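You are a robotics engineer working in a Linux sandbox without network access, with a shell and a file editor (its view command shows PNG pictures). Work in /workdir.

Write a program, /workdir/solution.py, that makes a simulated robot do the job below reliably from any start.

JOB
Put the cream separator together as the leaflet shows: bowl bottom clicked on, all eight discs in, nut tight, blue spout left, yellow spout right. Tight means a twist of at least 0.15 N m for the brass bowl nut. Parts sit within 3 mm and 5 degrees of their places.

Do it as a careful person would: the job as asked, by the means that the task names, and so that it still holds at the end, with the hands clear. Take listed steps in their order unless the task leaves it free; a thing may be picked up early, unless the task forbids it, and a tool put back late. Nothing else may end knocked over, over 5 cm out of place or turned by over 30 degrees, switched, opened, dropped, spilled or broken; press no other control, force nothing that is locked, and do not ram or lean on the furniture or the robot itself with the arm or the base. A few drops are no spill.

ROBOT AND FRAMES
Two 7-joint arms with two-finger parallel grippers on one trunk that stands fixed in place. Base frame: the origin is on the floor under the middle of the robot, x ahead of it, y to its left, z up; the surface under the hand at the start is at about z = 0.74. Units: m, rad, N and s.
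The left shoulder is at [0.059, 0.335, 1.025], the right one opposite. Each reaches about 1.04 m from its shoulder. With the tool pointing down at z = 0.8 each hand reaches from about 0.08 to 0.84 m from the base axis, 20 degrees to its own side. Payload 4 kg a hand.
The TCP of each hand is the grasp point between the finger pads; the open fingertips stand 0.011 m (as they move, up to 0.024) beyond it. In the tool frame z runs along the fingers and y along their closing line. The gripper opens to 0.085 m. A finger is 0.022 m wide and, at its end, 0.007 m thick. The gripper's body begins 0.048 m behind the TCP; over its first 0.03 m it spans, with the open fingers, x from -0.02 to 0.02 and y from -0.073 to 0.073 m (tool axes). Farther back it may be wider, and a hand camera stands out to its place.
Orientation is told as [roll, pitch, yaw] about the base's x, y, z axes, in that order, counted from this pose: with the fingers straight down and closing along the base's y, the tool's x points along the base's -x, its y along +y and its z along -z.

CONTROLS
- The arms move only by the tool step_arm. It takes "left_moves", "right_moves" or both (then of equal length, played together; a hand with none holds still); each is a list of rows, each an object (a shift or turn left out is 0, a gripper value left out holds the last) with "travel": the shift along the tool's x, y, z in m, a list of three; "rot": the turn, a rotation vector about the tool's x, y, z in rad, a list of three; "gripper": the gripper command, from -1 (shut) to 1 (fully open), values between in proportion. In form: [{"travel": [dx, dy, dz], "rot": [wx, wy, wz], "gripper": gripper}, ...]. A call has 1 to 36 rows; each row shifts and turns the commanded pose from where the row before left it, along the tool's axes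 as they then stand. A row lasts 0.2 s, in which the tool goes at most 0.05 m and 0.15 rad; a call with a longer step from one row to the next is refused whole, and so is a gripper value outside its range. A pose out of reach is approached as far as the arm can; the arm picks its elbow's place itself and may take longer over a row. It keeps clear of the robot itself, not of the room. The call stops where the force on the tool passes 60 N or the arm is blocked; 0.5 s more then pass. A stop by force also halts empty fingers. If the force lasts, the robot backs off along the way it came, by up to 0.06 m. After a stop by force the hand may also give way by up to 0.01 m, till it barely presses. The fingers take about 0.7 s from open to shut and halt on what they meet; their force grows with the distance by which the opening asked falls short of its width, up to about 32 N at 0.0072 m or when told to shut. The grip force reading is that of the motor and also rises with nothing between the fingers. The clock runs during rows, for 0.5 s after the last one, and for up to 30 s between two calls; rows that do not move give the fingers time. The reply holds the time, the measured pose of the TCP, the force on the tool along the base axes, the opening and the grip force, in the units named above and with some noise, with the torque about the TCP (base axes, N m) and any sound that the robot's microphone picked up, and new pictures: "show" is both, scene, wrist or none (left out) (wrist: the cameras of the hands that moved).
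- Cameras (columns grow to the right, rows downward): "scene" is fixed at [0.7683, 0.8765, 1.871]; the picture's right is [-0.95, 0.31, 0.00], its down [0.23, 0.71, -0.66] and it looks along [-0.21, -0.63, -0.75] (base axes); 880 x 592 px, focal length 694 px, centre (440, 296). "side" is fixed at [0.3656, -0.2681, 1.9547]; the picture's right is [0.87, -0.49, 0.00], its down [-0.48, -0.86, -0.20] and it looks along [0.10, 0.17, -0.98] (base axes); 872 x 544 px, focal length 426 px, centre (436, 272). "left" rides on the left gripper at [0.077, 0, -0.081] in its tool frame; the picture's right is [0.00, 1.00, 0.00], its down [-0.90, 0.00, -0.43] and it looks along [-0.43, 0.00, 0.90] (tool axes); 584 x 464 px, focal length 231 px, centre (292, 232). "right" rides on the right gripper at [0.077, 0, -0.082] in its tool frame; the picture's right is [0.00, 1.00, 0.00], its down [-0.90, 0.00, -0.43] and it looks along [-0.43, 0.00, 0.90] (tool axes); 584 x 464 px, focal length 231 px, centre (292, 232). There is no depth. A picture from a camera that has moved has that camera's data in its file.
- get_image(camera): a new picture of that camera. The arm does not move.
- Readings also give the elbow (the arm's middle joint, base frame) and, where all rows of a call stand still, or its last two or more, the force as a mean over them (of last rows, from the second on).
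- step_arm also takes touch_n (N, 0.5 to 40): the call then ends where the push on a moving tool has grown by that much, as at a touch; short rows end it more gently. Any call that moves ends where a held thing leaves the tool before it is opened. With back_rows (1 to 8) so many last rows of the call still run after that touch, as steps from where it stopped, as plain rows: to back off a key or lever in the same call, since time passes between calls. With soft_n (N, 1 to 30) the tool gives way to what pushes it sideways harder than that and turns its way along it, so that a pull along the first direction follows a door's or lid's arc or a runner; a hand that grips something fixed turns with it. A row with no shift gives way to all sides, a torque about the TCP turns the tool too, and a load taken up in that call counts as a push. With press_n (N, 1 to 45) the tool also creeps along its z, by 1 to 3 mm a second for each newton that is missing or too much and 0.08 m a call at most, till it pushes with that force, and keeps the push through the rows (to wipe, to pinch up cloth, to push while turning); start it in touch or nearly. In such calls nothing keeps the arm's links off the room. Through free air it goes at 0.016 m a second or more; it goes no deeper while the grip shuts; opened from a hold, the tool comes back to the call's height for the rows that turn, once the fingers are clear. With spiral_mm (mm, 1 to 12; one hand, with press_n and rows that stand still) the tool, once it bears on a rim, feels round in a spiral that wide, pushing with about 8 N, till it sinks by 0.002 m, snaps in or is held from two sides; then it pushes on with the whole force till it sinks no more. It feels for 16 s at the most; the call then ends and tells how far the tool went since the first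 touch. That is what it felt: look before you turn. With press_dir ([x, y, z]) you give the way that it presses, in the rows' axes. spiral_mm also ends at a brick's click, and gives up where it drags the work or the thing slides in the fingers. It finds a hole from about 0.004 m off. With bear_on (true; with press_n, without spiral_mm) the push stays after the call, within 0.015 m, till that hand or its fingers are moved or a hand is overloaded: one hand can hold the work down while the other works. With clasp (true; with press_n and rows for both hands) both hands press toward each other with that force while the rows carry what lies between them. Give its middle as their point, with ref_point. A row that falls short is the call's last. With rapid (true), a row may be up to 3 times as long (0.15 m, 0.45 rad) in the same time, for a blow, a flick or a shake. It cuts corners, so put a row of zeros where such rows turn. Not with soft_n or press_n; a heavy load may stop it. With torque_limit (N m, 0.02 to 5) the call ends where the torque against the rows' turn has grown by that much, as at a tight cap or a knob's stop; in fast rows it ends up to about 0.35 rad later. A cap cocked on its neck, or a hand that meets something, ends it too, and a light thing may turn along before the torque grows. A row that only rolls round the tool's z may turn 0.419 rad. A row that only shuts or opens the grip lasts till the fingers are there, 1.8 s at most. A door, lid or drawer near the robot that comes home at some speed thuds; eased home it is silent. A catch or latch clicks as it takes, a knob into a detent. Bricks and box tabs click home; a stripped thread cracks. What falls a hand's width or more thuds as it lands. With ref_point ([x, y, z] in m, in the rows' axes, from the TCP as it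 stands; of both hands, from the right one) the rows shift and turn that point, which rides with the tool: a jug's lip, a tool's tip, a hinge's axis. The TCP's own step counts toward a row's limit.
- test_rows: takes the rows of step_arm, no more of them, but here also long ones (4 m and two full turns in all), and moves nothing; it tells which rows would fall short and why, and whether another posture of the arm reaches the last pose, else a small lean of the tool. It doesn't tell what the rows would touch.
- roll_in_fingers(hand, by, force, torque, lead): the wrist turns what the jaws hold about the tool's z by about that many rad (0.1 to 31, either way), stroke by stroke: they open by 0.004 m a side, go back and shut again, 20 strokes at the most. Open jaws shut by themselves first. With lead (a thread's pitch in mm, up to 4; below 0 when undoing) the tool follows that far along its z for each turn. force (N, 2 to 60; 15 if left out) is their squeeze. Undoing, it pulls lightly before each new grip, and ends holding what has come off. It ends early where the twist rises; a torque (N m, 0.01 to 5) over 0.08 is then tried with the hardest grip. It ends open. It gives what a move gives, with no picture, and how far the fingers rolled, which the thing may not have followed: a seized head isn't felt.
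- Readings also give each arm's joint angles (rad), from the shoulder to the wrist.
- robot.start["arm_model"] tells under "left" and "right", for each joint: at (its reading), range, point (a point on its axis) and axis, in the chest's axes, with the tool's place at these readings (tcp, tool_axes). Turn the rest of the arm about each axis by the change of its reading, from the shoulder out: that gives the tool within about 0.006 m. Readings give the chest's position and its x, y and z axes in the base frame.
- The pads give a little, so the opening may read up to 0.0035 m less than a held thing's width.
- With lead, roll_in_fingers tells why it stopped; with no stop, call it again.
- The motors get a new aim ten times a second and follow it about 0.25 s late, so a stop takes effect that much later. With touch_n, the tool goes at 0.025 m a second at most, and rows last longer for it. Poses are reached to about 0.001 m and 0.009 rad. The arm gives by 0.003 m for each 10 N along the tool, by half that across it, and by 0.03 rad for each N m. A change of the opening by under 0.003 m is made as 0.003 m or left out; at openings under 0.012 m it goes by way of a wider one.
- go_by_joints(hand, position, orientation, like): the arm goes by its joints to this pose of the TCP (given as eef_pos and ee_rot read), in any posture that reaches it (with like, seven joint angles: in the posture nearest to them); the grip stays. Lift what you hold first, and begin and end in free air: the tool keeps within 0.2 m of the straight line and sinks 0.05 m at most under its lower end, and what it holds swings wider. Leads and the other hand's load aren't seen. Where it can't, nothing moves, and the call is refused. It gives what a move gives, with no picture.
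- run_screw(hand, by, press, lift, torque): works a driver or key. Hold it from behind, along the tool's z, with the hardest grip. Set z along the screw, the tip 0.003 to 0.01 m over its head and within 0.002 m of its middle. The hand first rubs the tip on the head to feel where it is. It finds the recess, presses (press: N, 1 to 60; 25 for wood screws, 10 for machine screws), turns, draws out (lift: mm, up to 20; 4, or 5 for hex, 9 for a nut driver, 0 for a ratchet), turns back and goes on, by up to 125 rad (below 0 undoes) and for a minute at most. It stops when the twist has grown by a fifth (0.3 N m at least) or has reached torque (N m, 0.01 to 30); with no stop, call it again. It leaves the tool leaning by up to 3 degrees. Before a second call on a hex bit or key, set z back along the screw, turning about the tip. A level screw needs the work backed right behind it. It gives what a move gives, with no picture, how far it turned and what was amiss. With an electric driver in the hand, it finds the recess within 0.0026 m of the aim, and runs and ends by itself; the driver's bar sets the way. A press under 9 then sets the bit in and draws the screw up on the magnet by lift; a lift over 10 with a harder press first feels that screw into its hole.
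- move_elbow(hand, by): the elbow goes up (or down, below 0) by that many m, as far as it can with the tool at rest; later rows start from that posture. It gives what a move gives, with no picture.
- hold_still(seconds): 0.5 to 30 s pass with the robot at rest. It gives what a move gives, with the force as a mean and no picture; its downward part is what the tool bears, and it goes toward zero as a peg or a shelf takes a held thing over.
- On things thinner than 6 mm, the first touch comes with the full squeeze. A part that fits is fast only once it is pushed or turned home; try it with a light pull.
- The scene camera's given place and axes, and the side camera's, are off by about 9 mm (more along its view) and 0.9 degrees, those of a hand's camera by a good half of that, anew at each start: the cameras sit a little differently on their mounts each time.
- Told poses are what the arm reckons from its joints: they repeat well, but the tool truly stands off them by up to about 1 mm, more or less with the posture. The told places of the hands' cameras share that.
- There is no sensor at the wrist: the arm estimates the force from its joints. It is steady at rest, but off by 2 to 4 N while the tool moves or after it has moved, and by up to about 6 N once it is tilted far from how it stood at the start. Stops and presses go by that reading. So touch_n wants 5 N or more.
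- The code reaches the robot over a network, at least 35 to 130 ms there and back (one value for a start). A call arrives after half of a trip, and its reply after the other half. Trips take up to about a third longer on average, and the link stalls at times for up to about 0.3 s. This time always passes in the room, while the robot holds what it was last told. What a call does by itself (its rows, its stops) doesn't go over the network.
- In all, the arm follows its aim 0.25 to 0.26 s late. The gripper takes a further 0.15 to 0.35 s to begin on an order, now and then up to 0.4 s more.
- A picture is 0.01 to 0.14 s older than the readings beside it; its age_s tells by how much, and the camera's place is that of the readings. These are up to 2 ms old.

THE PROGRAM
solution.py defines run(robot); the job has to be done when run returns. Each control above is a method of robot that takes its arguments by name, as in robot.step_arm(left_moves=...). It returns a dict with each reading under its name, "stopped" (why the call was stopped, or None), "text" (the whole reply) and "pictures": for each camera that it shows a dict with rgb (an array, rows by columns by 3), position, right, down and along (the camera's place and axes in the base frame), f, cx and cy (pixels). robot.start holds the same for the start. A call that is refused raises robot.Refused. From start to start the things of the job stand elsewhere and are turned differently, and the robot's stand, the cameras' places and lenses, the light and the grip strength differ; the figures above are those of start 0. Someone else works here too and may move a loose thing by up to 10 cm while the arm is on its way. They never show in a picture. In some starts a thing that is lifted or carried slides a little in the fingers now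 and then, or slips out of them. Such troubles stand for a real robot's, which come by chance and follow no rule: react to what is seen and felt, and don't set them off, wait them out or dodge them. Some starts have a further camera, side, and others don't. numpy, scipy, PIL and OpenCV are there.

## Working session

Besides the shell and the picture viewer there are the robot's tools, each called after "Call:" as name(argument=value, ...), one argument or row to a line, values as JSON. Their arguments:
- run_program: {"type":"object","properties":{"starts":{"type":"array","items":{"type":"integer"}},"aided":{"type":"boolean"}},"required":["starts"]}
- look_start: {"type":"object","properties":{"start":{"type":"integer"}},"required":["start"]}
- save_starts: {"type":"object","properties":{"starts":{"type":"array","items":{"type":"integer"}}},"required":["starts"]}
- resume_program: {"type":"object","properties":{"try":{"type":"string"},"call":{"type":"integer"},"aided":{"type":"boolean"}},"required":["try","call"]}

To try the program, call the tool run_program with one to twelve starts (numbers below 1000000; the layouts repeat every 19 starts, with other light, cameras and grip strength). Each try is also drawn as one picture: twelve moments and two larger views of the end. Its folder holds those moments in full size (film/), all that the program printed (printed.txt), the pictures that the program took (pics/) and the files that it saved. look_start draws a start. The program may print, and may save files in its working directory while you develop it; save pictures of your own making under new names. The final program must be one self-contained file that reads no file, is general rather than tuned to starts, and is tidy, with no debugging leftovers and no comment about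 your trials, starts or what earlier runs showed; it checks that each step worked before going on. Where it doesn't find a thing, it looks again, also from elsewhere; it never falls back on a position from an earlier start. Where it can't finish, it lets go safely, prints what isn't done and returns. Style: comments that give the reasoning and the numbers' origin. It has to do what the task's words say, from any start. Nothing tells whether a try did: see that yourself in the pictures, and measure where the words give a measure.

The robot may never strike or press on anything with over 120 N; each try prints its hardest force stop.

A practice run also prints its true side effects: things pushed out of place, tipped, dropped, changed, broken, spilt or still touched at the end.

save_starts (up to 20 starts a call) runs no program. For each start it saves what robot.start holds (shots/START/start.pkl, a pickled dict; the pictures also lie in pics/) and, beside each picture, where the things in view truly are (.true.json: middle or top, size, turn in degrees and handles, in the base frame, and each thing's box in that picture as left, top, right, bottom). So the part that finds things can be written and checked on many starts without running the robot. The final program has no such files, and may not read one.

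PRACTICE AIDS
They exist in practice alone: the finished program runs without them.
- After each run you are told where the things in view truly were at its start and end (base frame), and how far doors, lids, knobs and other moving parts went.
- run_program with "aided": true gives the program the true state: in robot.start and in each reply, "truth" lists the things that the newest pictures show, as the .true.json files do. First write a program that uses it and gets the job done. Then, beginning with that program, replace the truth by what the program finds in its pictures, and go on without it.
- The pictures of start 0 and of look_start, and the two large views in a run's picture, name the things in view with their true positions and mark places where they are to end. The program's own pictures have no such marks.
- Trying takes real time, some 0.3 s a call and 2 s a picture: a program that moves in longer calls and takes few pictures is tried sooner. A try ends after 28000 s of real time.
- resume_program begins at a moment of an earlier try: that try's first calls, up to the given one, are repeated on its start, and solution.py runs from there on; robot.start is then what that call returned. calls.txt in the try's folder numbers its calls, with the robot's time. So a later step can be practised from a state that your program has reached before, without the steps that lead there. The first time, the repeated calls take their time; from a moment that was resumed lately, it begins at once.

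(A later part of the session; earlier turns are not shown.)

```bash
cd /workdir; cat src/5_arms.py; sed -n 1,230p src/6_plans.py
```

```text
# ---------------------------------------------------------------------------------------------
# Arms
# ---------------------------------------------------------------------------------------------

DOWN = np.diag([1.0, -1.0, -1.0, 1.0])  # the tool with its fingers down and its camera ahead
TOLD_ZERO = np.diag([-1.0, 1.0, -1.0])  # the tool's axes at roll, pitch and yaw 0
UPPER_ARM, FOREARM, WRIST_TO_TCP = 0.4208, 0.3143, 0.3095  # from the robot's arm model


def posture(origin, facing, lean=0.0):
    """A tool pose whose camera stands out toward the bearing "facing"; a lean puts it on top."""
    return frame(origin=origin) @ spin(facing) @ pitch(-lean) @ DOWN


def lean_and_facing(pose):
    lean = swing(-UP, axis(pose))
    return lean, heading(turn(-lean) @ pose)


def rows_between(poses):
    return [{"travel": place(step).tolist(), "rot": rotation_vector(step).tolist()}
            for step in inverse(poses[:-1]) @ poses[1:]]


@lru_cache(None)
def hand_skin(opening):
    """Points over the hand up to the wrist, and what share of a margin each needs: fingertips none."""
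    points = [(x, *(corner + share * side)) for half, section in finger_pieces(opening)
              for corner, side in zip(section, np.roll(section, -1, 0) - section)
              for share in np.arange(0, 1, 1 / np.ceil(norm(side) / (7 * MM)))
              for x in np.linspace(-half, half, 4)]
    body = Turned([(0, 0), (47, 0), (47, 290), (0, 290)], shift(z=-362 * MM))
    knuckles = Block((28, 124 + 0.15 * opening / MM, 34), shift(z=-83 * MM))
    camera = Block((80, 56, 95), shift(72 * MM, 0, -112 * MM))
    palm = lattice(spread(20 * MM, 10 * MM), spread(20 * MM, 10 * MM), [-48 * MM])
    points = np.vstack([points, palm] + [moved(solid.pose, solid.skin(20 * MM)) for solid in (body, knuckles, camera)])
    return points, ramp(points[:, 2], -30 * MM, -72 * MM)


class Hand:
    """One arm with its gripper and camera."""

    def __init__(self, robot, readings, side):
        self.robot, self.readings, self.side = robot, readings, side
        self.sign = 1 if side == "left" else -1
        self.shoulder = np.array([0.06, 0.332 * self.sign, 1.0248])
        self.home = posture((0.33, 0.52 * self.sign, 1.10), 0.0)  # clear of the other arm's work
        self.camera = self.brown = None  # the camera's told place on the tool; its table colour
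        self.mount = np.eye(4)  # how the camera truly sits, from its told place
        self.load = self.grip = self.taken_at = None  # the thing in the fingers, how they have it, from where
        self.heard = ""  # the sounds during this hand's moves
        self.pose = self.measured  # where the tool is aimed

    def reading(self, name):
        return np.array(self.readings[f"{self.side}_{name}"])

    @property
    def measured(self):
        axes = Rotation.from_euler("xyz", self.reading("ee_rot")).as_matrix() @ TOLD_ZERO
        return frame(axes, self.reading("eef_pos"))

    @property
    def opening(self):
        return float(self.reading("opening"))

    @property
    def twisted(self):
        """Whether the shoulder or the wrist has flipped over, as each may when it passes through
        its straight position. The wrist tells that only while the fingers point down."""
        joints = abs(self.reading("joint angles"))
        return joints[0] > 1.9 or joints[2] > 1.6 or (joints[4] > 1.5 and tilt(self.pose @ DOWN) < 35 * DEG)

    def shut_on(self, grip):
        """Whether the opening fits the grip. The pads give, so it may read 3.5 mm less."""
        return max(grip.width - 3.6 * MM, 0.5 * MM) < self.opening < grip.width + 4 * MM

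    def wrist(self, poses):
        """Where the wrist is, from the shoulder."""
        return place(poses) - WRIST_TO_TCP * axis(poses) - self.shoulder

    def bearing(self, pose):
        return np.arctan2(*self.wrist(pose)[1::-1])

    def strain(self, poses):
        """How awkward each pose is for the arm with its elbow up: 0 at ease, infinite past a limit."""
        wrist = self.wrist(poses)
        stretch, outward = norm(wrist)[..., None], unit(wrist)
        along = (UPPER_ARM ** 2 - FOREARM ** 2 + stretch ** 2) / (2 * stretch)
        upward = unit(UP - outward * outward[..., 2:])
        elbow = along * outward + np.sqrt(np.maximum(UPPER_ARM ** 2 - along ** 2, 0)) * upward
        bend = np.arccos(np.clip((unit(wrist - elbow) * axis(poses)).sum(-1), -1, 1))
        facing = np.arctan2(poses[..., 1, 0] + poses[..., 0, 1], poses[..., 0, 0] - poses[..., 1, 1])
        twist = wrap(facing - np.arctan2(wrist[..., 1], wrist[..., 0]))
        # The joints allow a stretch of 0.243 to 0.735 m, a bend of 2.04 and a twist of 3.05 rad.
        shares = np.array([ramp(stretch[..., 0], 0.66, 0.722), ramp(stretch[..., 0], 0.34, 0.255),
                           ramp(bend, 1.7, 2.0), ramp(abs(twist), 0.5, 2.7),
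                           ramp(norm((wrist + self.shoulder)[..., :2]), 0.36, 0.2)])
        return np.where(shares.max(0) < 1, (shares ** 2).sum(0), np.inf)

    def reaches(self, poses):
        """Whether the poses come within the arm's limits and stay there."""
        within = np.isfinite(self.strain(poses))
        return within[within.argmax():].all()

    def path(self, goals, step=0.04, start=None):
        """The poses, a row apart, from the start through the goals; the last joint isn't overwound."""
        poses = [self.pose if start is None else start]
        lean, facing = lean_and_facing(poses[0])
        twist = wrap(facing - self.bearing(poses[0]))
        if start is None and abs(twist) > 2.4:  # only the joint tells which way round it is wound
            wound = -self.sign * self.reading("joint angles")[6]
            twist = wound + wrap(twist - wound)
        facing = self.bearing(poses[0]) + twist
        for goal in goals:
            new_lean, new_facing = lean_and_facing(goal)
            spun = wrap(new_facing - facing)
            if abs(spun) > 0.3:
                spun = self.bearing(goal) + wrap(new_facing - self.bearing(goal)) - facing
            origin, travel = place(poses[-1]), place(goal) - place(poses[-1])
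            count = int(max(norm(travel) / step, (norm(new_lean - lean) + abs(spun)) / 0.14)) + 1
            shares = np.arange(1, count + 1)[:, None] / count
            poses += list(frame(origin=origin + shares * travel) @ turn(lean + shares * (new_lean - lean))
                          @ spin(facing + shares[:, 0] * spun) @ DOWN)
            lean, facing = new_lean, facing + spun
        return np.array(poses)

    def note(self, reply, aim=None):
        """Take in a reply, and give the reason for its stop.

        The arm hunts round its aim by half a millimetre. So the aim is reckoned from the rows,
        and gives way to the reading only as far as the two differ by more than that.
        """
        self.readings.update(reply)
        self.pose = self.measured
        if aim is not None and not reply["stopped"]:
            gap = place(aim) - place(self.pose)
            self.pose = shift(*gap * 0.75 * ramp(norm(gap), 3 * MM, MM)) @ self.pose
        self.heard += "".join(line for line in reply["text"].split("\n") if line.startswith("heard"))
        if self.load is not None:
            self.load.pose = self.pose @ inverse(self.grip.pose)
        return reply["stopped"] or ""

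    def call(self, control, aim=None, **arguments):
        try:
            return self.note(getattr(self.robot, control)(**arguments), aim)
        except self.robot.Refused as refusal:
            raise Trouble(f"{control} was refused: {refusal}") from None

    def step(self, rows, **options):
        aim = self.pose
        for row in rows:
            aim = aim @ motion(np.r_[row.get("travel", (0, 0, 0)), row.get("rot", (0, 0, 0))])
        stop = self.call("step_arm", aim, **{self.side + "_moves": rows}, **options)
        if "left the tool" in stop or (stop and not options):
            raise Trouble(stop)
        return stop

    def glide(self, *goals, step=0.04, **options):
        """Go through the goals; with touch_n, tell whether something was met on the way."""
        for _ in range(2):  # after a push, the arm's give makes the first go end short
            rows, poses = [], self.path(goals, step)
            for row, pose in zip(rows_between(poses), poses[1:]):
                # The arm lags, and without a still row it would cut the corner at a goal.
                rows += [row, {}] if any(np.allclose(pose, goal) for goal in goals) else [row]
            for first in range(0, len(rows), 36):
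                stop = self.step(rows[first:first + 36], **options)
                if "as was asked" in stop:
                    return True
                if stop:
                    raise Trouble(stop)
            if norm(place(self.pose) - place(goals[-1])) < 5 * MM:
                return False
            goals = goals[-1:]
        raise Trouble(f"the {self.side} arm fell short")

    def hit(self, goal):
        """Go to a near goal, and take out what is left of the way."""
        for _ in range(3):
            self.glide(goal, step=0.02)
            error = inverse(goal) @ self.pose
            if norm(place(error)) < 0.3 * MM and norm(rotation_vector(error)) < 0.3 * DEG:
                break

    def can_follow(self, goals):
        poses = self.path(goals)
        poses = poses[np.unique(np.linspace(0, len(poses) - 1, 37).round().astype(int))]
        try:
            return "fall short" not in self.robot.test_rows(**{self.side + "_moves": rows_between(poses)})["text"]
        except self.robot.Refused:
            return False

    def set_jaws(self, opening):
        if abs(opening - self.opening) > 2 * MM or not opening:
            self.step([{"gripper": float(np.clip(opening / 0.0425 - 1, -1, 1))}])

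    def unfold(self):
        """Go home by the joints, into the posture with the elbow up that strain() reckons with."""
        ways = [(self.home, 1.46)]
        if self.reading("joint angles")[5] < 0:  # a flipped wrist can turn back only where it is straight
            straight = posture(self.shoulder + self.wrist(self.home), self.bearing(self.home), 78 * DEG)
            ways.insert(0, (straight @ shift(z=WRIST_TO_TCP), 0.1))
        try:
            if len(ways) > 1:
                self.glide(self.home, ways[0][0])
            for pose, bend in ways:
                told = Rotation.from_matrix(pose[:3, :3] @ TOLD_ZERO).as_euler("xyz")
                self.call("go_by_joints", hand=self.side, position=place(pose).tolist(), orientation=told.tolist(),
                          like=[-0.61, 0.04, 0.0, 1.65, 0.0, bend, 0.61])
        except Trouble:
            self.glide(self.home)

    def look(self):
        return View(self.robot.get_image(camera=self.side)["pictures"][self.side], self)


# ---------------------------------------------------------------------------------------------
# Grips and seats
# ---------------------------------------------------------------------------------------------

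@dataclass(eq=False)
class Grip:
    pose: np.ndarray  # of the tool, in the part's frame
    width: float  # of what lies between the pads
    gap: float  # the opening for coming and going
    cost: float = 0.0
    rough: bool = False  # good only for putting the part on the table

    @property
    def slack(self):
        """The opening for letting go in the seat, where there is little room. The gripper gets to
        one under 12 mm only by way of a wider one."""
        return min(self.gap, max(self.width + 8 * MM, 12.5 * MM))


def grips(width, gap, height, leans, radius=0, flare=0, depth=0, inset=0, climb=0, cost=0):
    """The grips on one place of a part, best lean first (mm and degrees).

    The pads close across the axis, or on a wall at the radius that may flare outward. They meet the
    part at the height, and their ends reach past that by the depth. Where a leaning pad's lower
    corner would hit something, the pad touches nearer to that corner by the inset, or higher by up
    to the climb.
    """
    found = []
    for (rank, lean), side in product(enumerate(leans), (-1, 1) if radius else (1,)):
        wall = shift(0, side * radius * MM, (height + climb * np.sin(lean * DEG)) * MM) \
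            @ turn([-side * flare * DEG, 0, 0])
        for way in (1, -1) if lean else (1,):
            pads = shift(way * inset * (lean > 0) * MM, 0, depth * MM - finger_reach(width * MM))
            more = 0.3 * rank + (way < 0) * (lean / 45) ** 2  # the camera is best on top
            found.append(Grip(wall @ pitch(-way * lean * DEG) @ DOWN @ pads, width * MM, gap * MM, cost + more))
    return found


def turned_round(choices):
    """The grips all round a part whose turn matters, so that one grip means one turn."""
    return [replace(grip, pose=spin(angle * DEG) @ grip.pose) for grip in choices for angle in range(0, 360, 20)]


GRIPS = {
    BOTTOM: grips(15.6, 30, 58, (0, 25, 50), depth=9) + grips(15.6, 30, 54, (90, 80, 70, 100, 60, 108), depth=9),
    # The ring's seat is so near the tube that an upright finger's linkage would hit the tube.
    RING: grips(5, 12, 1.5, (45, 55, 35), radius=34.5, inset=11),
    # The fingertips stand on a disc's shoulder.
    DISC: grips(25.6, 40, 21, (0, 9, 15), climb=3),
    TOP_DISC: grips(26, 40, 24, (0, 12, 25), climb=5),
    HOOD: grips(34, 48, 80, (0, 12, 25), climb=2),
    NUT: grips(29.4, 43, 1.5, (0, 15, 30), inset=6, climb=5),
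    BLUE: turned_round(grips(3, 20, 84, (0, 15, 30), radius=56.5, depth=8)),
    YELLOW: turned_round(grips(3, 20, 25, (0, 15, 30), radius=56.5, depth=8)),
    CHAMBER: grips(3, 20, 32, (0, 15, 30), radius=56.5, depth=8),
    FLOAT: grips(15.6, 30, 14, (0, 15, 30), inset=6, climb=3),
    TANK: grips(2, 20, 55, (0, 15, 30), radius=68.5, flare=4.5, depth=10),
    PLUG: grips(21.6, 36, 70.5, (0, 15, 30, 45, 60, 85), depth=7),
}
# A part that has fallen over or stands hemmed in is taken across its widest, from any side. One that
# is too wide for that is taken by its foot ring or its rim, with a lean that lets the wrist turn it over.
ANY_LEAN = range(30, 181, 10)
FOOT_GRIPS = grips(2.5, 14, 2.7, (60, 67, 74), radius=53.2, flare=180, depth=5, inset=11)
ROUGH_GRIPS = {kind: [replace(grip, cost=1.0, rough=True) for grip in choices] for kind, choices in {
    DISC: grips(62, 76, 1, ANY_LEAN, depth=8),
    TOP_DISC: grips(62, 76, 1, ANY_LEAN, depth=8),
    HOOD: grips(74, 85, 35, ANY_LEAN, depth=12),
    NUT: grips(29.6, 43, 5, ANY_LEAN, depth=6),
    BLUE: turned_round(grips(3, 20, 80, (45, 60), radius=56.5, depth=8, inset=8)
                       + grips(3, 20, 12, (40, 55), radius=47.5, flare=180, depth=8, inset=8)),
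    YELLOW: turned_round(FOOT_GRIPS),
    CHAMBER: FOOT_GRIPS,
    FLOAT: grips(49.6, 63, 6, ANY_LEAN, depth=6),
    TANK: FOOT_GRIPS,
    PLUG: grips(21.6, 30, 70.5, ANY_LEAN, depth=2.5) + grips(11.6, 20, 25, range(50, 131, 20), depth=2),
}.items()}

# At the foot of the tube, only a lean keeps the palm off the tube's end.
SEATED_DISC_GRIP = grips(25.6, 40, 21, (33,), inset=10, climb=3)[0]
# A spout in its seat is turned by its pipe, from outside; the lean keeps the camera off the tank.
PIPE_GRIPS = {kind: Grip(posture(place(kind.solids[0].pose @ shift(z=43 * MM)), np.pi, 60 * DEG), 16.6 * MM, 40 * MM)
              for kind in (BLUE, YELLOW)}


@dataclass
class Step:
    """A step of the leaflet. Heights are those of the part's foot over the table, in mm."""

    kind: Kind
    seat: float  # where it ends
    stop: float  # where the way down in the fingers ends
    press: float  # how much farther the hand is aimed, to make sure
    host: Kind = None  # what it sits on, if it does so loosely
    facing: float = 0.0  # degrees from ahead to the left, for a spout


FIRST_DISC = Step(DISC, 77, 87.5, 0)  # any lower, the tube's end would meet the palm
STEPS = [
    Step(BOTTOM, 67, 68, 2),  # it rests on its catch till it is pressed
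    Step(RING, 75, 79.5, 2),  # the outer finger meets the bowl's rim
    FIRST_DISC,
    Step(DISC, 83, 87.5, 0),
    *[Step(DISC, seat, seat, 2) for seat in range(89, 120, 6)],  # they stack 6 mm apart
    Step(TOP_DISC, 125, 125, 2),
    Step(HOOD, 80.5, 80.5, 2),
    Step(NUT, 169, 176.5, 2),  # it rests on the start of the thread
    # The rest sit loosely on each other, and a hand that still pressed would drag them as it opens.
    Step(BLUE, 60, 60, 0, BASE, facing=90),
    Step(YELLOW, 146, 146, 0, BLUE, facing=-90),
    Step(CHAMBER, 172, 172, 0, YELLOW),
    Step(FLOAT, 184.5, 184.5, 0, CHAMBER),
    Step(TANK, 206, 206, 0, CHAMBER),
    Step(PLUG, 215, 215, 0, TANK),
]


# ---------------------------------------------------------------------------------------------
# Planning
# ---------------------------------------------------------------------------------------------

FAR = 20 * MM  # room beyond this makes no difference
LIFT = 35 * MM  # of the straight way up from a grip
MARGINS = 6 * MM, 1 * MM  # round the hand's body: as a rule, and where there is no other way
EASY = 3.5  # the cost of a leg up to which it is better than going by way of a stop


def room_among(things, points, needs=0.0):
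    """The least room that the points have from the things, beyond what each needs."""
    needs = np.broadcast_to(needs, points.shape[:-1]).ravel()
    points, least = points.reshape(-1, 3), FAR
    points, needs = points[points[:, 2] < TABLE + 0.33], needs[points[:, 2] < TABLE + 0.33]
    for thing in things:
        near = ((points - thing.middle) ** 2).sum(1) < (thing.kind.bound + 1.5 * FAR) ** 2
        if near.any():
            least = min(least, (thing.distance(points[near]) - needs[near]).min())
    return least


class Scene:
    """What is known of the table and the things on it, and the ways between them."""

    def __init__(self, table, things):
        self.table, self.things = table, things
        self.base = next(thing for thing in things if thing.kind is BASE)
        self.refused = []  # (hand, tool pose) where an arm was blocked or fell short
        self.margin = MARGINS[0]

    def but(self, thing):
        return without(self.things, thing)

    def fitted(self):
        return [thing for thing in self.things if thing.fitted]

    def seated(self, kind):
        return next(thing for thing in self.fitted() if thing.kind is kind)

    def loose(self, kind):
        return [thing for thing in self.things if thing.kind is kind and not thing.fitted]

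    def top(self):
        """The height of the separator as far as it is built."""
        return max(thing.skin[:, 2].max() for thing in self.fitted())

    def seat(self, step, height):
        """The part's pose at a height. A loose one has 1.5 mm of play on its host; half of that
        is used to bring it nearer to the base's axis, so that offsets don't add up."""
        off = sum((self.offset(thing) for thing in self.fitted() if thing.kind is step.host), np.zeros(3))
        off -= unit(off) * min(norm(off), 0.7 * MM)
        return shift(*(place(self.base.pose) + off)[:2], TABLE + height * MM) @ spin(step.facing * DEG)

    def offset(self, thing):
        """The level way from the base's axis to the thing's middle."""
        return (thing.middle - self.base.middle) * (1, 1, 0)

    def off_axis(self, thing):
        return norm(self.offset(thing))

    def lift(self, thing):
        """How far the thing has to go straight up to be free of the separator, or of the table."""
        floor = self.top() + 12 * MM if self.off_axis(thing) < 20 * MM else TABLE + LIFT
        return max(floor - thing.skin[:, 2].min(), 0.0)

    def hand_points(self, opening):
        points, shares = hand_skin(round(opening, 3))
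        return points, self.margin * shares

    def room(self, tools, opening, load=None, grip=None):
        """The least room of the hand and its load at the tool poses, from the things and the wall."""
        points, needs = self.hand_points(opening)
        if grip is not None:
            carried = moved(inverse(grip.pose), load.kind.skin[::1 + len(load.kind.skin) // 500])
            points, needs = np.vstack([points, carried]), np.r_[needs, np.zeros(len(carried))]
        points = moved(tools, points)
        wall = self.table[:, 0].max() + FAR - points[..., 0].max()  # one may stand behind the table
        return min(wall, room_among(self.but(load), points, needs))

    def height(self, tools, opening):
        """How high the hand stays over the table at the tool poses."""
        return moved(tools, self.hand_points(opening)[0])[..., 2].min() - TABLE

    def way_in(self, thing, grip, tool):
        """The direction from which the open fingers get to the grip, past whatever of the thing
        overhangs it: from above, from the open end of a lying part whose wall they take, or else
        along themselves. None if there is none."""
        points, needs = self.hand_points(grip.gap)
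        points = moved(tool, points)
        usual = -np.sign(grip.pose[2, 2]) * axis(thing.pose) if thing.lies and grip.width < 4 * MM else UP
        if room_among([thing], points, needs) > 0:
            for outward in (usual, -axis(tool))[:1 + (tool[2, 2] < 0)]:
                if room_among([thing], points + np.arange(8, 81, 8)[:, None, None] * MM * outward, needs) >= 3 * MM:
                    return outward
        return None

    def away(self, tool):
        """The level direction in which a hand comes out from under the separator."""
        return unit((place(tool @ shift(z=-0.1)) - self.base.middle) * (1, 1, 0))

    def retreat(self, tool, opening):
        """Where an empty hand goes from a tight spot: straight up, unless another way is clearer."""
        ways = frame(origin=np.linspace(0.2, 1, 5)[:, None, None] * LIFT * [UP, -axis(tool), self.away(tool)]) @ tool
        rooms = [min(self.room(way, opening), self.height(way, opening), 3 * MM) for way in ways.swapaxes(0, 1)]
        return ways[-1, np.argmax(rooms + np.array([MM, 0, 0]))]

    def strain(self, hand, tools):
        """The arm's strain, and more near the poses that it has refused."""
        strain = hand.strain(tools)
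        for other, pose in self.refused:
            if other is hand:
                unlike = norm((tools - pose)[..., :3, :3].reshape(*strain.shape, 9)) \
                    + norm(place(tools) - place(pose)) / 0.25
```

```bash
cd /workdir; sed -n 231,470p src/6_plans.py
```

```text
                strain = strain + 4 * ramp(unlike, 0.9, 0.0)
        return strain

    def route(self, hand, start, goal, opening, load=None, grip=None, least_room=3 * MM):
        """The corners of the lowest way with good room: up, across and down. None if there is none."""
        heights = np.array([0, 20, 45, 75, 110, 150, 200, 260]) * MM

        def climbs(pose):
            """The heights over the pose that the hand gets to, and the room that it has there."""
            steps = np.arange(0, heights[-1] + MM, 15 * MM)
            free = [self.room(raised(pose, step), opening, load, grip) for step in steps]
            least = min(free[0], 4 * MM) - MM
            within = np.isfinite(hand.strain(raised(pose, heights)))
            return [height for height, fine in zip(heights, within | ~within[0])
                    if fine and min(free[:int(height / (15 * MM)) + 1]) > max(least, 0) or not height]

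        def exits(pose):
            """The ways up from the pose; where something overhangs it, also after drawing back."""
            found, back = [[raised(pose, height)] for height in climbs(pose)], pose
            if self.room(raised(pose, heights), opening, load, grip) < 3 * MM:
                least = max(min(self.room(pose, opening, load, grip), 4 * MM) - MM, 0)
                for back in frame(origin=np.outer(np.arange(1, 11) * 15 * MM, self.away(pose))) @ pose:
                    if self.room(back, opening, load, grip) <= least or not np.isfinite(hand.strain(back)):
                        break
                    if self.room(raised(back, heights), opening, load, grip) > 10.5 * MM:
                        return found + [[back, raised(back, height)] for height in climbs(back)]
            return found

        pairs = sorted(product(exits(start), exits(goal)),
                       key=lambda pair: 4 * max(way[-1][2, 3] for way in pair) + sum(way[-1][2, 3] for way in pair))
        rooms = []
        for stays, (out, back) in product(range(3), pairs):
            # An arm that is stretched far gains height by drawing in; one near its shoulder goes round
            # it, and may have to turn the tool only there, with the wrist at ease.
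            first, last = out[-1], back[-1]
            wrist = hand.shoulder + 0.5 * unit(hand.wrist(first) + hand.wrist(last))
            across = [frame(end[:3, :3], wrist + WRIST_TO_TCP * axis(end)) for end in (first, last)]
            across = across[2 - stays:] + [last]
            poses = hand.path(across, 0.025, start=first)
            if hand.reaches(poses):
                room = min(self.room(poses, opening, load, grip), self.height(poses, opening))
                rooms.append((room, -len(rooms), out + across + back[:-1]))
                if room > 10.5 * MM:
                    break
        if not rooms or max(rooms)[0] < least_room:
            return None
        corners = [start, *max(rooms)[2], goal]
        return [pose for before, pose in zip(corners, corners[1:]) if not np.allclose(before, pose)] or [goal]

    def low_route(self, hand, goal):
        """A route that keeps the load just over the table as far as the separator, and rises there
        over a bare spot: should it slip, it doesn't fall far or bounce off. None if there is none."""
        load, there = hand.load, replace(hand.load, pose=goal @ inverse(hand.grip.pose))
        heights = [thing.skin[:, 2].min() - TABLE for thing in (load, there)]
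        if not heights[0] < 2 * LIFT < heights[1] - LIFT or axis(load.pose) @ axis(there.pose) < 0.85:
            return None
        gaps, bearings = lattice(np.array([15, 45, 80]) * MM, np.arange(12) * 30 * DEG).T
        spots = place(self.base.pose @ spin(bearings) @ shift(BASE.radius + load.kind.radius + gaps))
        feet = frame(origin=spots - place(there.pose) + LIFT * UP) @ goal
        feet = feet[[inside(self.table, spot) > 0.12 and hand.strain(foot) < 2 for spot, foot in zip(spots, feet)]]
        costs = norm(place(feet) - place(hand.pose)) + 3 * norm((place(feet) - place(goal))[:, :2])
        ways = []
        for foot, cost in sorted(zip(feet, costs), key=lambda pair: pair[1]):
            if len(ways) < 4 and self.room(foot, hand.opening, load, hand.grip) > 12 * MM:
                along, up = (self.route(hand, *ends, hand.opening, load, hand.grip, 8 * MM)
                             for ends in ((hand.pose, foot), (foot, goal)))
                if along and up:
                    ways.append((cost + 4 * max(pose[2, 3] - foot[2, 3] for pose in along), along + up))
        return min(ways, key=lambda pair: pair[0])[1] if ways else None

    def viewpoints(self, hand, thing, like, distance):
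        """Poses from which the camera has the thing clear of the fingers, nearest to "like" first."""
        sight = np.array([-np.sin(18 * DEG), 0, np.cos(18 * DEG)])  # the fingertips begin at 35 degrees
        facings, leans, extras = lattice(np.arange(12) * 30 * DEG, np.array([-15, 0, 15, 30]) * DEG, [0, 0.06, 0.12]).T
        turned = posture(thing.middle, facings + lean_and_facing(like)[1], leans)
        tools = np.vstack([turned, [frame(like[:3, :3], thing.middle)]])
        extras = np.r_[extras, 0]
        tools = tools @ frame(origin=-place(hand.camera) - np.outer(distance + extras, sight))
        costs = self.strain(hand, tools) + 10 * extras + norm((tools - like)[:, :3, :3].reshape(-1, 9))
        top = thing.skin[thing.skin[:, 2] >= thing.middle[2]][::5]
        for index in np.argsort(costs)[:np.isfinite(costs).sum()]:
            if self.room(tools[index], hand.opening) > 12 * MM and self.height(tools[index], hand.opening) > 30 * MM:
                eye = place(tools[index] @ hand.camera)
                hidden = np.any([other.hides(top, eye) for other in self.but(thing) if not thing.fitted], 0)
                if np.mean(hidden) < 0.25:
                    yield tools[index]

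    def free_spots(self, thing, count):
        """Roomy places on the table, apart from each other, that both arms may get to."""
        spots = lattice(np.arange(0.3, 0.75, 0.02), np.arange(-0.4, 0.41, 0.02), [TABLE])
        radius = thing.kind.bound if thing.lies else thing.kind.radius
        outlines = [other.footprint() for other in self.but(thing)]
        rooms = np.array([min(inside(self.table, spot), *(-inside(outline, spot) for outline in outlines))
                          for spot in spots]) - radius
        merits = np.minimum(rooms, 0.05) - 0.08 * norm(spots - (0.45, 0, TABLE)) \
            - 0.05 * ramp(norm(spots - place(self.base.pose)), 0.22, 0.12)  # the separator will grow
        merits[rooms < 10 * MM] = -np.inf
        chosen = []
        while len(chosen) < count and np.isfinite(merits.max()):
            chosen.append(spots[merits.argmax()])
            merits[norm(spots - chosen[-1]) < 0.08] = -np.inf
        return chosen


@dataclass
class Leg:
    """One pick and place: the tool's poses at both ends, and how far it rises over the second."""

    cost: float
    hand: Hand
    grip: Grip
    start: np.ndarray
    end: np.ndarray
    hover: float
    rest: np.ndarray = None  # where the thing comes to rest on the table; none if it ends in the seat


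class Planner:
    """Weighs the ways to get one thing into its seat."""

    def __init__(self, scene, thing, step):
        self.scene, self.thing, self.step = scene, thing, step
        self.seat = scene.seat(step, step.stop)
        self.fallen = tilt(thing.pose) > 40 * DEG
        self.known = {}

    def best_turn(self, hand, grip, pose, picking=False):
        """The cost and tool pose of the best turn of the grip about the thing at this pose."""
        key = hand, grip, pose.tobytes(), picking
            self.known[key] = min(self.turns(hand, grip, pose, picking), key=lambda pair: pair[0])

    def turns(self, hand, grip, pose, picking):
        yield np.inf, None
        there, seated = Thing(self.thing.kind, pose), pose is self.seat
        if seated and there.kind is NUT and tilt(grip.pose @ DOWN) > 10 * DEG:
            return  # the wrist has to turn the nut about its axis
        angles = np.arange(0, 360, 360 if there.kind.span else 15) * DEG
        tools = pose @ spin(angles) @ grip.pose
        strains = self.scene.strain(hand, tools) / 2 \
            + self.scene.strain(hand, raised(tools, self.scene.lift(there))) / 2
        if there.lies and not picking:  # it can be rolled on only about a level line between the pads
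            strains += 3 * abs(tools[:, 2, 1])
        points, needs = self.scene.hand_points(grip.gap)
        best = np.inf
        for index in np.argsort(strains):
            if strains[index] >= best:
                break
            # What is held already may be let go a little over the table.
            if (moved(tools[index], points)[:, 2] - needs).min() < TABLE + (-5 if grip is hand.grip else 0.5) * MM:
                continue
            outward = self.scene.way_in(there, grip, tools[index]) if picking else UP
            if outward is None:
                continue
            heights = np.array([4, 20, 50] if seated else [0, 15, 35]) * MM
            shifts = np.unique(np.vstack([np.outer(heights, way) for way in (outward, UP)]), axis=0)
            room = self.scene.room(frame(origin=shifts) @ tools[index], grip.slack if seated else grip.gap, self.thing)
            if room > 0.7 * MM:
                cost = strains[index] + (1 if seated else 3) * ramp(room, 12 * MM, 0) ** 2
                best = min(best, cost)
                yield cost, tools[index]

    def legs(self, choices, start, goal):
        """The legs from one pose of the thing to another, cheapest first. No start: it is held."""
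        found = []
        for hand, grip in choices:
            cost, first = (0.0, hand.pose) if start is None else self.best_turn(hand, grip, start, picking=True)
            if np.isfinite(cost):
                more, last = self.best_turn(hand, grip, goal)
                if np.isfinite(more):
                    hover = self.scene.lift(Thing(self.thing.kind, goal))
                    found.append(Leg(cost + more + grip.cost, hand, grip, first, last, hover))
        return sorted(found, key=lambda leg: leg.cost)

    def stops(self):
        """Where the thing may wait on the table for another grip: its pose when let go, and at rest."""
        kind, (upright, *others) = self.thing.kind, self.thing.kind.rests()
        pairs = [(upright, upright)]
        if self.fallen:
            pairs += [(rest, rest) for rest in others if Thing(kind, rest).lies]
            # Near the table, the wrist can turn a part by only 117 degrees. So it may be stood on
            # the edge of its foot, and be rolled on from there.
            angles = np.arange(kind.balance + 6 * DEG, 15 * DEG, -10 * DEG)
            for angle, turned in product(angles, spin(np.array([120, 180, 240] if kind.span else [0]) * DEG)):
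                pairs.append((upright @ shift(kind.foot) @ pitch(angle) @ shift(-kind.foot) @ turned, upright @ turned))
        for spot in self.scene.free_spots(self.thing, 3 if kind.span or self.fallen else 6):
            for pose, rest in pairs:
                for angle in range(0, 360, 45 if tilt(pose) > DEG else 120 if kind.span else 360):
                    where = shift(*spot[:2]) @ spin(angle * DEG)
                    yield where @ pose, where @ rest

    def options(self, hands, holder=None, to_seat=True):
        """The next legs that lead to the seat, the best first."""
        kind = self.thing.kind
        choices, start = list(product(hands, GRIPS[kind] + ROUGH_GRIPS.get(kind, []))), self.thing.pose
        if holder:
            choices, start = [(holder, holder.grip)], None
        direct = self.legs([choice for choice in choices if to_seat and not choice[1].rough], start, self.seat)
        easy = [leg for leg in direct if leg.cost < EASY]
        yield from easy[:6]
        others = direct[len(easy):][:4]
        onward = [pair for pair in product(hands, GRIPS[kind]) if np.isfinite(self.best_turn(*pair, self.seat)[0])]
        for stop, rest in self.stops():
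            for leg in self.legs(choices, start, stop)[:2]:
                seconds = self.legs(onward, rest, self.seat)
                if seconds or holder or tilt(rest) < tilt(self.thing.pose) - 20 * DEG:
                    fall = (stop - rest)[2] @ np.r_[kind.middle, 1]
                    more = 1 + fall / (12 * MM) + 2 * (tilt(stop) - tilt(rest)) + (seconds[0].cost if seconds else 20)
                    others.append(replace(leg, cost=leg.cost + more, rest=rest))
        yield from sorted(others, key=lambda leg: leg.cost)[:12]


def hemmed_in(scene, steps, hands):
    """Those of the steps whose parts would be hard to get at, once the parts before them are on."""
    def cost(planner):
        legs = planner.legs(product(hands, GRIPS[planner.step.kind]), planner.thing.pose, planner.seat)
        return min([EASY] + [leg.cost for leg in legs])

    future, found = Scene(scene.table, scene.things), []
    for step in steps:
        for thing in scene.loose(step.kind):
            if step is not steps[0] and future.off_axis(thing) < 0.17:
                # The same things stand round it, but for those that go on before it.
                bare = Scene(scene.table, without(future.things, *without(future.fitted(), *scene.things)))
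                then, now = (cost(Planner(each, thing, step)) for each in (future, bare))
                if then == EASY or then > now + 0.7:  # which is more than two steps of lean
                    found.append(step)
            future.things = future.but(thing) + [Thing(step.kind, future.seat(step, step.stop), fitted=True)]
    return found
```

```bash
cd /workdir; sed -n 1,390p src/7_job.py
```

```text
# ---------------------------------------------------------------------------------------------
# The job
# ---------------------------------------------------------------------------------------------

# Where the left hand first looks from (x, y, z, facing and lean in degrees); the right one
# mirrors it. All are higher than the leaflet, the highest thing. The last two face sideways,
# which tells a shifted camera from shifted things.
SURVEY = [(0.40, 0.52, 1.05, 20, 10), (0.36, 0.28, 1.04, 0, 10), (0.55, 0.44, 1.05, 15, 25),
          (0.56, 0.18, 1.05, -15, 25), (0.50, -0.02, 1.05, -30, 20), (0.48, 0.0, 1.04, -130, 5),
          (0.48, 0.02, 1.04, 70, 5)]
NUT_TWIST = 0.4  # N m: well over the 0.15 asked for, and the fingers still hold it
THREAD = 1.5  # mm, the pitch of the nut
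OFF_AXIS = 1.9 * MM  # the 3 mm that the job allows, less twice the error of seeing it
OFF_TURN = 3.5 * DEG  # a spout's 5 degrees, less the most that is missed in seeing its turn


@dataclass
class Progress:
    """How far the present step has come."""

    aside: bool = False  # whether the part is only to be put out of the way for now
    placed: Thing = None  # let go in its seat, and not yet found good
    dropped: bool = False  # whether it slipped out over its seat, rather than was let go there
    failures: int = 0  # since the part was last picked up
    remedies: int = 0  # for a part that didn't sit well
    dead_ends: int = 0  # searches that didn't find the part, and plans that found no way
    bias: tuple = (0, 0, 0)  # of the aim, after the part has hung on a rim

    @property
    def strict(self):
        """Whether to insist on a clear sight of the part. A dark one before the dark base gives none."""
        return self.failures < 2


class Job:
    def __init__(self, robot):
        self.robot, readings = robot, dict(robot.start)
        self.hands = [Hand(robot, readings, side) for side in ("left", "right")]
        self.scene = None
        self.missing = []  # things that aren't where they were believed to be
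        self.sought = False  # whether all of these have been looked for
        self.to_do, self.now = list(STEPS), Progress()
        self.axes = []  # the base's pose at each sight of the bowl; the postures' errors even out in the mean
        self.tight = False  # the nut
        self.doubts = []  # what is done, but doesn't look right

    # ----- Getting about -----

    def park(self, hand):
        if hand.twisted:  # on the way there the tool turns with the arm, which spares the last joint
            turned = lean_and_facing(hand.pose)[1] + hand.bearing(hand.home) - hand.bearing(hand.pose)
            self.travel(hand, posture(place(hand.home), turned))
            hand.unfold()
        elif norm(place(hand.pose) - place(hand.home)) > 20 * MM:
            self.travel(hand, hand.home)

    def make_way(self, hand):
        """Send the other hand home, and unfold this one if it has to be and can."""
        self.park(*without(self.hands, hand))
        if hand.twisted and hand.load is None:
            self.park(hand)

    def can_follow(self, hand, goals):
        self.make_way(hand)  # the robot counts the other arm as in the way
        return hand.can_follow(goals)

    def go(self, hand, goal):
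        """Take the hand to a pose by a way that is clear."""
        self.make_way(hand)
        self.travel(hand, goal)

    def travel(self, hand, goal):
        way = hand.load and self.scene.low_route(hand, goal)
        if not (way and hand.can_follow(way)):
            way = self.scene.route(hand, hand.pose, goal, hand.opening, hand.load, hand.grip)
        try:
            if way is None:
                raise Trouble(f"no clear way for the {hand.side} hand")
            hand.glide(*way, step=0.03 if hand.load else 0.045)
        except Trouble as trouble:
            if "left the tool" not in str(trouble):
                self.scene.refused.append((hand, goal))
            raise

    def look_at(self, hand, thing, like, distance=0.14):
        """A view of the thing from a pose like the given one; None if the arm gets to none."""
        self.make_way(hand)
        for tool in islice(self.scene.viewpoints(hand, thing, like, distance + 1.2 * thing.kind.bound), 6):
            way = self.scene.route(hand, hand.pose, tool, hand.opening)
            if way and hand.can_follow(way):
                self.travel(hand, tool)
                return hand.look()
        return None

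    def look_round(self, hand, thing, like):
        """Views of the thing, more of them each time: the first like that pose, then from the sides."""
        views, sides = [], posture(thing.middle + 0.1 * UP, lean_and_facing(like)[1] + np.array([80, -80]) * DEG)
        for pose in (like, *sides[np.argsort(hand.strain(sides))]):
            view = self.look_at(hand, thing, pose)
            if view:
                views.append(view)
                yield views
        if not views:
            self.scene.refused.append((hand, like))
            raise Trouble(f"the {hand.side} hand can't get a view of the {thing.kind.name}")

    # ----- Finding things -----

    def survey(self):
        """Take pictures of the whole table."""
        for hand in self.hands:
            hand.unfold()
        views = []
        for hand in self.hands:
            for x, y, z, facing, lean in SURVEY:
                hand.glide(posture((x, hand.sign * y, z), hand.sign * facing * DEG, lean * DEG))
                views.append(hand.look())
            hand.glide(raised(hand.pose, 0.04), hand.home)
        return views

    def take_stock(self, views):
        """Find the table, the things on it, and how the hand cameras truly sit."""
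        table = Colours(views).table()
        for hand in self.hands:
            own = [view for view in views if view.hand is hand]
            own.sort(key=lambda view: -view.paints[view.free, PAINTS["green"]].sum(dtype=float))
            base = next((found for view in own for found in find([BASE], [view], [], table)), None)
            if base is None:
                raise Trouble(f"the {hand.side} camera doesn't show the base")
            adjust([base], own, [0.02, 0.02, 0, 0, 0, 0], reaches=(28, 10, 4, 2), hand=hand)
            for view in own:
                view.mask_fingers()
        table = Colours(views).table()
        wanted = [BASE, LEAFLET, STAND, REST] + [step.kind for step in STEPS]
        things = find(wanted, views, [], table)
        for hand in self.hands:
            marks = [replace(thing) for thing in things if not thing.lies and thing.kind not in (RING, LEAFLET)]
            adjust(marks, [view for view in views if view.hand is hand], [3 * MM, 3 * MM, 0, 0, 0, 0],
                   marks, (4, 2, 1.5, 1.5), hand=hand)
        things += find(wanted, views, things, table)  # the truer mounts may bring out more
        if BASE in wanted:
            raise Trouble("the base isn't to be seen")
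        self.scene = Scene(table, things)
        for thing in things:
            thing.fitted = thing.kind is BASE
            settle(thing, best_views(thing, views, 8), things)
        self.axes = [self.scene.base.pose]
        self.missing = [Thing(kind, self.scene.seat(STEPS[0], 0)) for kind in wanted if kind in GRIPS]

    def search(self):
        """Look for what is missing: first where it was, then all over the table."""
        middle, views, self.sought = self.scene.table.mean(0), [], True
        spots = [np.r_[middle + (corner - middle) * share, TABLE]
                 for corner in self.scene.table for share in (0.25, 0.6)]
        last = place(self.missing[-1].pose) * (1, 1, 0) + TABLE * UP
        # After a find that wasn't borne out, the whole table is seen before the best guess is taken.
        hasty = not any(thing.strayed for thing in self.missing)
        # The rings in the two wide cups look like many a part, so they are searched last of all.
        cups = self.scene.loose(CHAMBER) + self.scene.loose(TANK) if self.now.dead_ends > 1 else []
        for number, spot in enumerate([last, last] + sorted(spots, key=lambda spot: norm(spot - last))):
            hand = min(self.hands, key=lambda hand: norm(spot - hand.shoulder))
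            aside = (-1) ** number * (70 - 45 * self.now.dead_ends) * DEG  # each search sees it anew
            facing = np.arctan2(*(spot - hand.shoulder)[1::-1]) + aside
            view = self.look_at(hand, Thing(NUT, frame(origin=spot)), posture(spot, facing, 15 * DEG), 0.3)
            views += [view] if view else []
            if len(views) > 1 and (hasty or number > len(spots)):
                wanted = [thing.kind for thing in self.missing]
                for thing in find(wanted, views, without(self.scene.things, *cups), self.scene.table, fallen=True):
                    settle(thing, best_views(thing, views), self.scene.things)
                    self.scene.things.append(thing)
                    self.missing.remove(next(other for other in self.missing if other.kind is thing.kind))
            if not self.missing:
                return

    def lose(self, thing):
        self.scene.things.remove(thing)
        self.missing.append(thing)
        self.sought = False

    def gone(self, thing, view):
        """Whether the view shows that the thing is no longer where it was."""
        others = self.scene.but(thing)
        points = view.lines(thing, others)[0]
        if len(points) < 3 * FEW or fits(thing, [view], others, slides(thing, 4 * MM, MM)).max() > 0.3:
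            return False
        # The black plug may show no edges, as in front of the dark base.
        bare = view.read(view.paints, view.project(points)[0])[:, PAINTS["table"]].mean() > 128
        return thing.kind is not PLUG or bare

    def inspect(self, hand, thing, like):
        """Look at the thing from near by and correct its pose; its neighbours must be in place too."""
        views, others, believed = [], self.scene.but(thing), thing.pose
        for views in self.look_round(hand, thing, like):
            thing.pose = believed
            fit = locate(thing, views, others)
            # One view doesn't tell the height and the tilt.
            level = not (thing.propped or thing.strayed or thing.kind is RING)
            if fit > SURE and (len(views) > 1 or fit > PLAIN and level):
                break
        if fit < (SURE if self.now.strict else FAINT):
            self.lose(thing)
        for other in others:
            if other.kind in GRIPS and not other.fitted and norm(other.middle - thing.middle) < 0.2 \
                    and views[0].read(views[0].free, views[0].project(other.skin)[0]).all() \
                    and self.gone(other, views[0]):
                self.lose(other)
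        if self.missing and not self.sought:
            raise Trouble("not where it was: " + ", ".join(thing.kind.name for thing in self.missing))

    def seen_in_fingers(self, hand, view):
        """Correct the grip by the picture: a part may slide along the pads and turn between them."""
        seen = replace(hand.load, pose=view.tool @ inverse(hand.grip.pose))
        pads = view.tool @ shift(z=finger_reach(hand.opening) - 5 * MM)
        slips = [spread(12 * MM, 3 * MM), [0], np.arange(-9, 31, 3) * MM,
                 spread(6 * DEG, 3 * DEG), spread(24 * DEG, 3 * DEG), [0]]
        freedom, believed = [MM, MM, 0.8 * MM, 2 * DEG, 3 * DEG, DEG], seen.skin
        fit = refit(seen, [view], self.scene.but(hand.load), pads, slips, freedom)
        # The fingers hide much of a small part; a faint fit will do where it bears out the belief.
        if fit < (FAINT if norm(seen.skin - believed).max() < 2.5 * MM else SURE):
            return False
        hand.load.pose, hand.grip = seen.pose, replace(hand.grip, pose=inverse(seen.pose) @ view.tool)
        return True

    def find_separator(self, views, kinds):
        """Correct the separator's place as this arm, standing so, sees its parts of these kinds."""
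        parts = [thing for thing in self.scene.fitted() if thing.kind in kinds]
        whole, others = as_one(parts), without(self.scene.things, *parts)
        # A flat or partial view tells less than is known.
        views = [view for view in views if unit(view.eye - whole.middle)[2] > 0.7
                 and view.read(view.free, view.project(whole.skin)[0]).mean() > 0.3]
        seen = replace(whole)
        adjust([seen], views, [1.5 * MM, 1.5 * MM, 0, 0, 0, 0], others, (4, 2, 1.5, 1.5))
        if match(seen, views, others) > 0.3:
            change = seen.pose @ inverse(whole.pose)
            for thing in self.scene.fitted():
                thing.pose = change @ thing.pose
            self.axes += [self.scene.base.pose] * (BOTTOM in kinds)

    # ----- Picking and placing -----

    def choose(self, thing, step, holder=None, to_seat=True):
        """The best leg whose way is clear and within the arm's reach; none if there is none."""
        for margin in MARGINS:
            self.scene.margin = margin
            for leg in Planner(self.scene, thing, step).options(self.hands, holder, to_seat and not self.now.aside):
                hand, grip = leg.hand, replace(leg.grip, pose=inverse(thing.pose) @ leg.start)
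                lifted = raised(leg.start, self.scene.lift(thing))
                way = self.scene.route(hand, lifted, raised(leg.end, leg.hover), grip.width, thing, grip)
                lead = [] if holder else [raised(leg.start, 3 * LIFT), leg.start, lifted]
                if way and self.can_follow(hand, lead + way + [leg.end]):
                    return leg
        self.scene.margin = MARGINS[0]
        return None

    def make_room(self, thing):
        """Put aside the later part that stands nearest to the thing; tell whether there was one to try."""
        gaps = [(other.distance(thing.skin).min(), step) for step in self.to_do for other in self.scene.loose(step.kind)
                if step.kind not in (thing.kind, DISC)]  # a disc is too low to be in the way
        (gap, step), now = min(gaps, key=lambda pair: pair[0], default=(np.inf, None)), self.now
        if gap > 45 * MM or now.aside:
            return False
        self.do(step, aside=True)
        self.now = now
        return True

    def take(self, step):
        """Pick up a part for the step and give the hand that has it; none if it has to be planned anew."""
        for thing in sorted(self.scene.loose(step.kind), key=self.scene.off_axis):
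            leg = self.choose(thing, step)
            if leg:
                break
        else:
            self.now.dead_ends += 1
            if not self.make_room(thing):
                self.lose(thing)  # it may lie otherwise than believed
            raise Trouble(f"no way is found to pick up the {step.kind.name}")
        hand, grip, planned = leg.hand, leg.grip, thing.pose
        outward = self.scene.way_in(thing, grip, leg.start)
        self.inspect(hand, thing, leg.start)
        if norm(thing.skin - moved(planned, thing.kind.skin)).max() > 4 * MM:
            return None
        tool = thing.pose @ inverse(planned) @ leg.start
        before, close = frame(origin=np.outer([LIFT, 4 * MM], outward)) @ tool
        hand.set_jaws(grip.gap)
        self.go(hand, before)
        hand.hit(before)
        if self.gone(thing, hand.look()):
            self.lose(thing)
            raise Trouble(f"the {thing.kind.name} has been moved")
        if hand.glide(close, step=0.01, touch_n=15):
            hand.glide(before, step=0.012)
            raise Trouble(f"the fingers met something on the way to the {thing.kind.name}")
        if thing.kind is DISC and grip.width < 30 * MM:
            # Its neck is only 5 mm high, and fingers that have less than all of it ride over it.
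            # So they close in first, and then bear lightly on the shoulder as they shut.
            hand.hit(raised(tool, 3 * MM))
            hand.set_jaws(grip.width + 3.5 * MM)
            hand.glide(raised(tool, -1.3 * MM), step=2 * MM)
        else:
            hand.hit(tool)
        hand.set_jaws(0)
        if not hand.shut_on(grip):
            opening = hand.opening
            hand.set_jaws(grip.gap)
            hand.glide(before, step=0.012)
            raise Trouble(f"the fingers shut to {opening / MM:.0f} mm, which isn't the {thing.kind.name}")
        hand.load, hand.grip, hand.taken_at = thing, replace(grip, pose=inverse(thing.pose) @ tool), tool
        thing.propped = thing.strayed = False
        hand.glide(raised(tool, self.scene.lift(thing)), step=0.012)
        if not self.seen_in_fingers(hand, hand.look()) and self.now.strict:
            self.put_back(hand)
            self.lose(thing)
            raise Trouble(f"the {thing.kind.name} isn't seen in the fingers")
        return hand

    def let_go(self, hand, opening):
        hand.load = hand.grip = None
        hand.set_jaws(opening)

    def put_back(self, hand):
        """Put whatever the fingers hold where they took it."""
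        over = raised(hand.taken_at, self.scene.lift(Thing(hand.load.kind, hand.taken_at @ inverse(hand.grip.pose))))
        if norm(place(over) - place(hand.pose)) > 20 * MM:
            self.go(hand, over)
        self.lower(hand, hand.taken_at)
        self.let_go(hand, hand.grip.gap)
        hand.glide(raised(hand.pose, LIFT), step=0.012)

    def lower(self, hand, tool):
        """Go down to the tool pose; tell whether something was met first."""
        # 2 mm a row keeps the push under 10 N more, though a stop comes a quarter second late.
        for goal, row in ((raised(tool, 10 * MM), 4 * MM), (tool, 2 * MM)):
            if hand.pose[2, 3] > goal[2, 3] and hand.glide(goal, step=row, touch_n=7):
                return True
        return False

    def roll_on(self, hand):
        """Press the load on the edge that it stands on, and roll it to half of the tilt from which it
        would fall back. It turns between the pads, so that the hand can lean less meanwhile."""
        load, pads = hand.load, shift(z=finger_reach(hand.opening) - 8 * MM)
        edge, (lean, facing) = load.skin[load.skin[:, 2].argmin()], lean_and_facing(hand.pose)
        rolled = turn(swing(axis(load.pose), UP) * (1 - 0.5 * load.kind.balance / tilt(load.pose)))
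        middle = edge + rolled[:3, :3] @ (place(hand.pose @ pads) - edge)
        tool = frame(origin=middle) @ turn(lean - 15 * DEG * unit(lean)) @ spin(facing) @ DOWN @ inverse(pads)
        hand.glide(tool, step=2 * MM, touch_n=30)

    def set_down(self, hand, leg):
        """Put the load on the table where the leg ends."""
        load, goal = hand.load, leg.end @ inverse(hand.grip.pose)
        self.go(hand, raised(leg.end, LIFT))
        self.seen_in_fingers(hand, hand.look())
        tool = goal @ hand.grip.pose
        hand.hit(raised(tool, LIFT / 2))
        self.lower(hand, raised(tool, -2 * MM))
        if tilt(goal) - tilt(leg.rest) > max(0.75 * load.kind.balance, 15 * DEG):
            self.roll_on(hand)
        hand.glide(raised(hand.pose, 1.5 * MM))  # fingers that press would drag it as they open
        load.pose = leg.rest
        self.let_go(hand, hand.grip.gap)
        back = raised(hand.pose @ shift(z=-1.5 * LIFT), 5 * MM)  # from under a part that falls upright
        hand.glide(back, raised(back, LIFT), step=0.008)

    def aim(self, hand, step, axes, height):
        """See the load and its host in one picture, and bring the load so high over its seat.
        Give the tool's pose for the end of the way down."""
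        view = hand.look()
        if not self.seen_in_fingers(hand, view):
            raise Trouble(f"the {step.kind.name} isn't seen in the fingers")
        self.find_separator([view], [BASE, *GRIPS] if step.host in (None, BASE) else [step.host])
        tool = frame(axes, place(self.scene.seat(step, step.stop)) + self.now.bias) @ hand.grip.pose
        if norm(rotation_vector(inverse(view.tool) @ tool)) > 6 * DEG:
            raise Trouble(f"the {step.kind.name} has turned in the fingers")
        hand.hit(raised(tool, height))
        return tool

    def sink(self, hand, step, tool):
        """Lower the load to the tool pose. Where it bears on a rim, feel round till it goes in."""
        high = np.inf
        for _ in range(6):
            before, touched = high, self.lower(hand, raised(tool, -step.press * MM))
            high = hand.pose[2, 3] - tool[2, 3]
            if touched and before - 2 * MM < high > 3.5 * MM:  # a first touch may be the reading's noise
                hand.step([{}] * 2, press_n=8, spiral_mm=4, press_dir=(-hand.pose[2, :3]).tolist())
                if hand.pose[2, 3] - tool[2, 3] > high - 1.5 * MM:
                    break
                high = hand.pose[2, 3] - tool[2, 3]
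                tool = raised(frame(tool[:3, :3], place(hand.pose)), -high)
            if high < 3.5 * MM:
                return
        raise Trouble(f"the {step.kind.name} stays {high / MM:.0f} mm too high")
```

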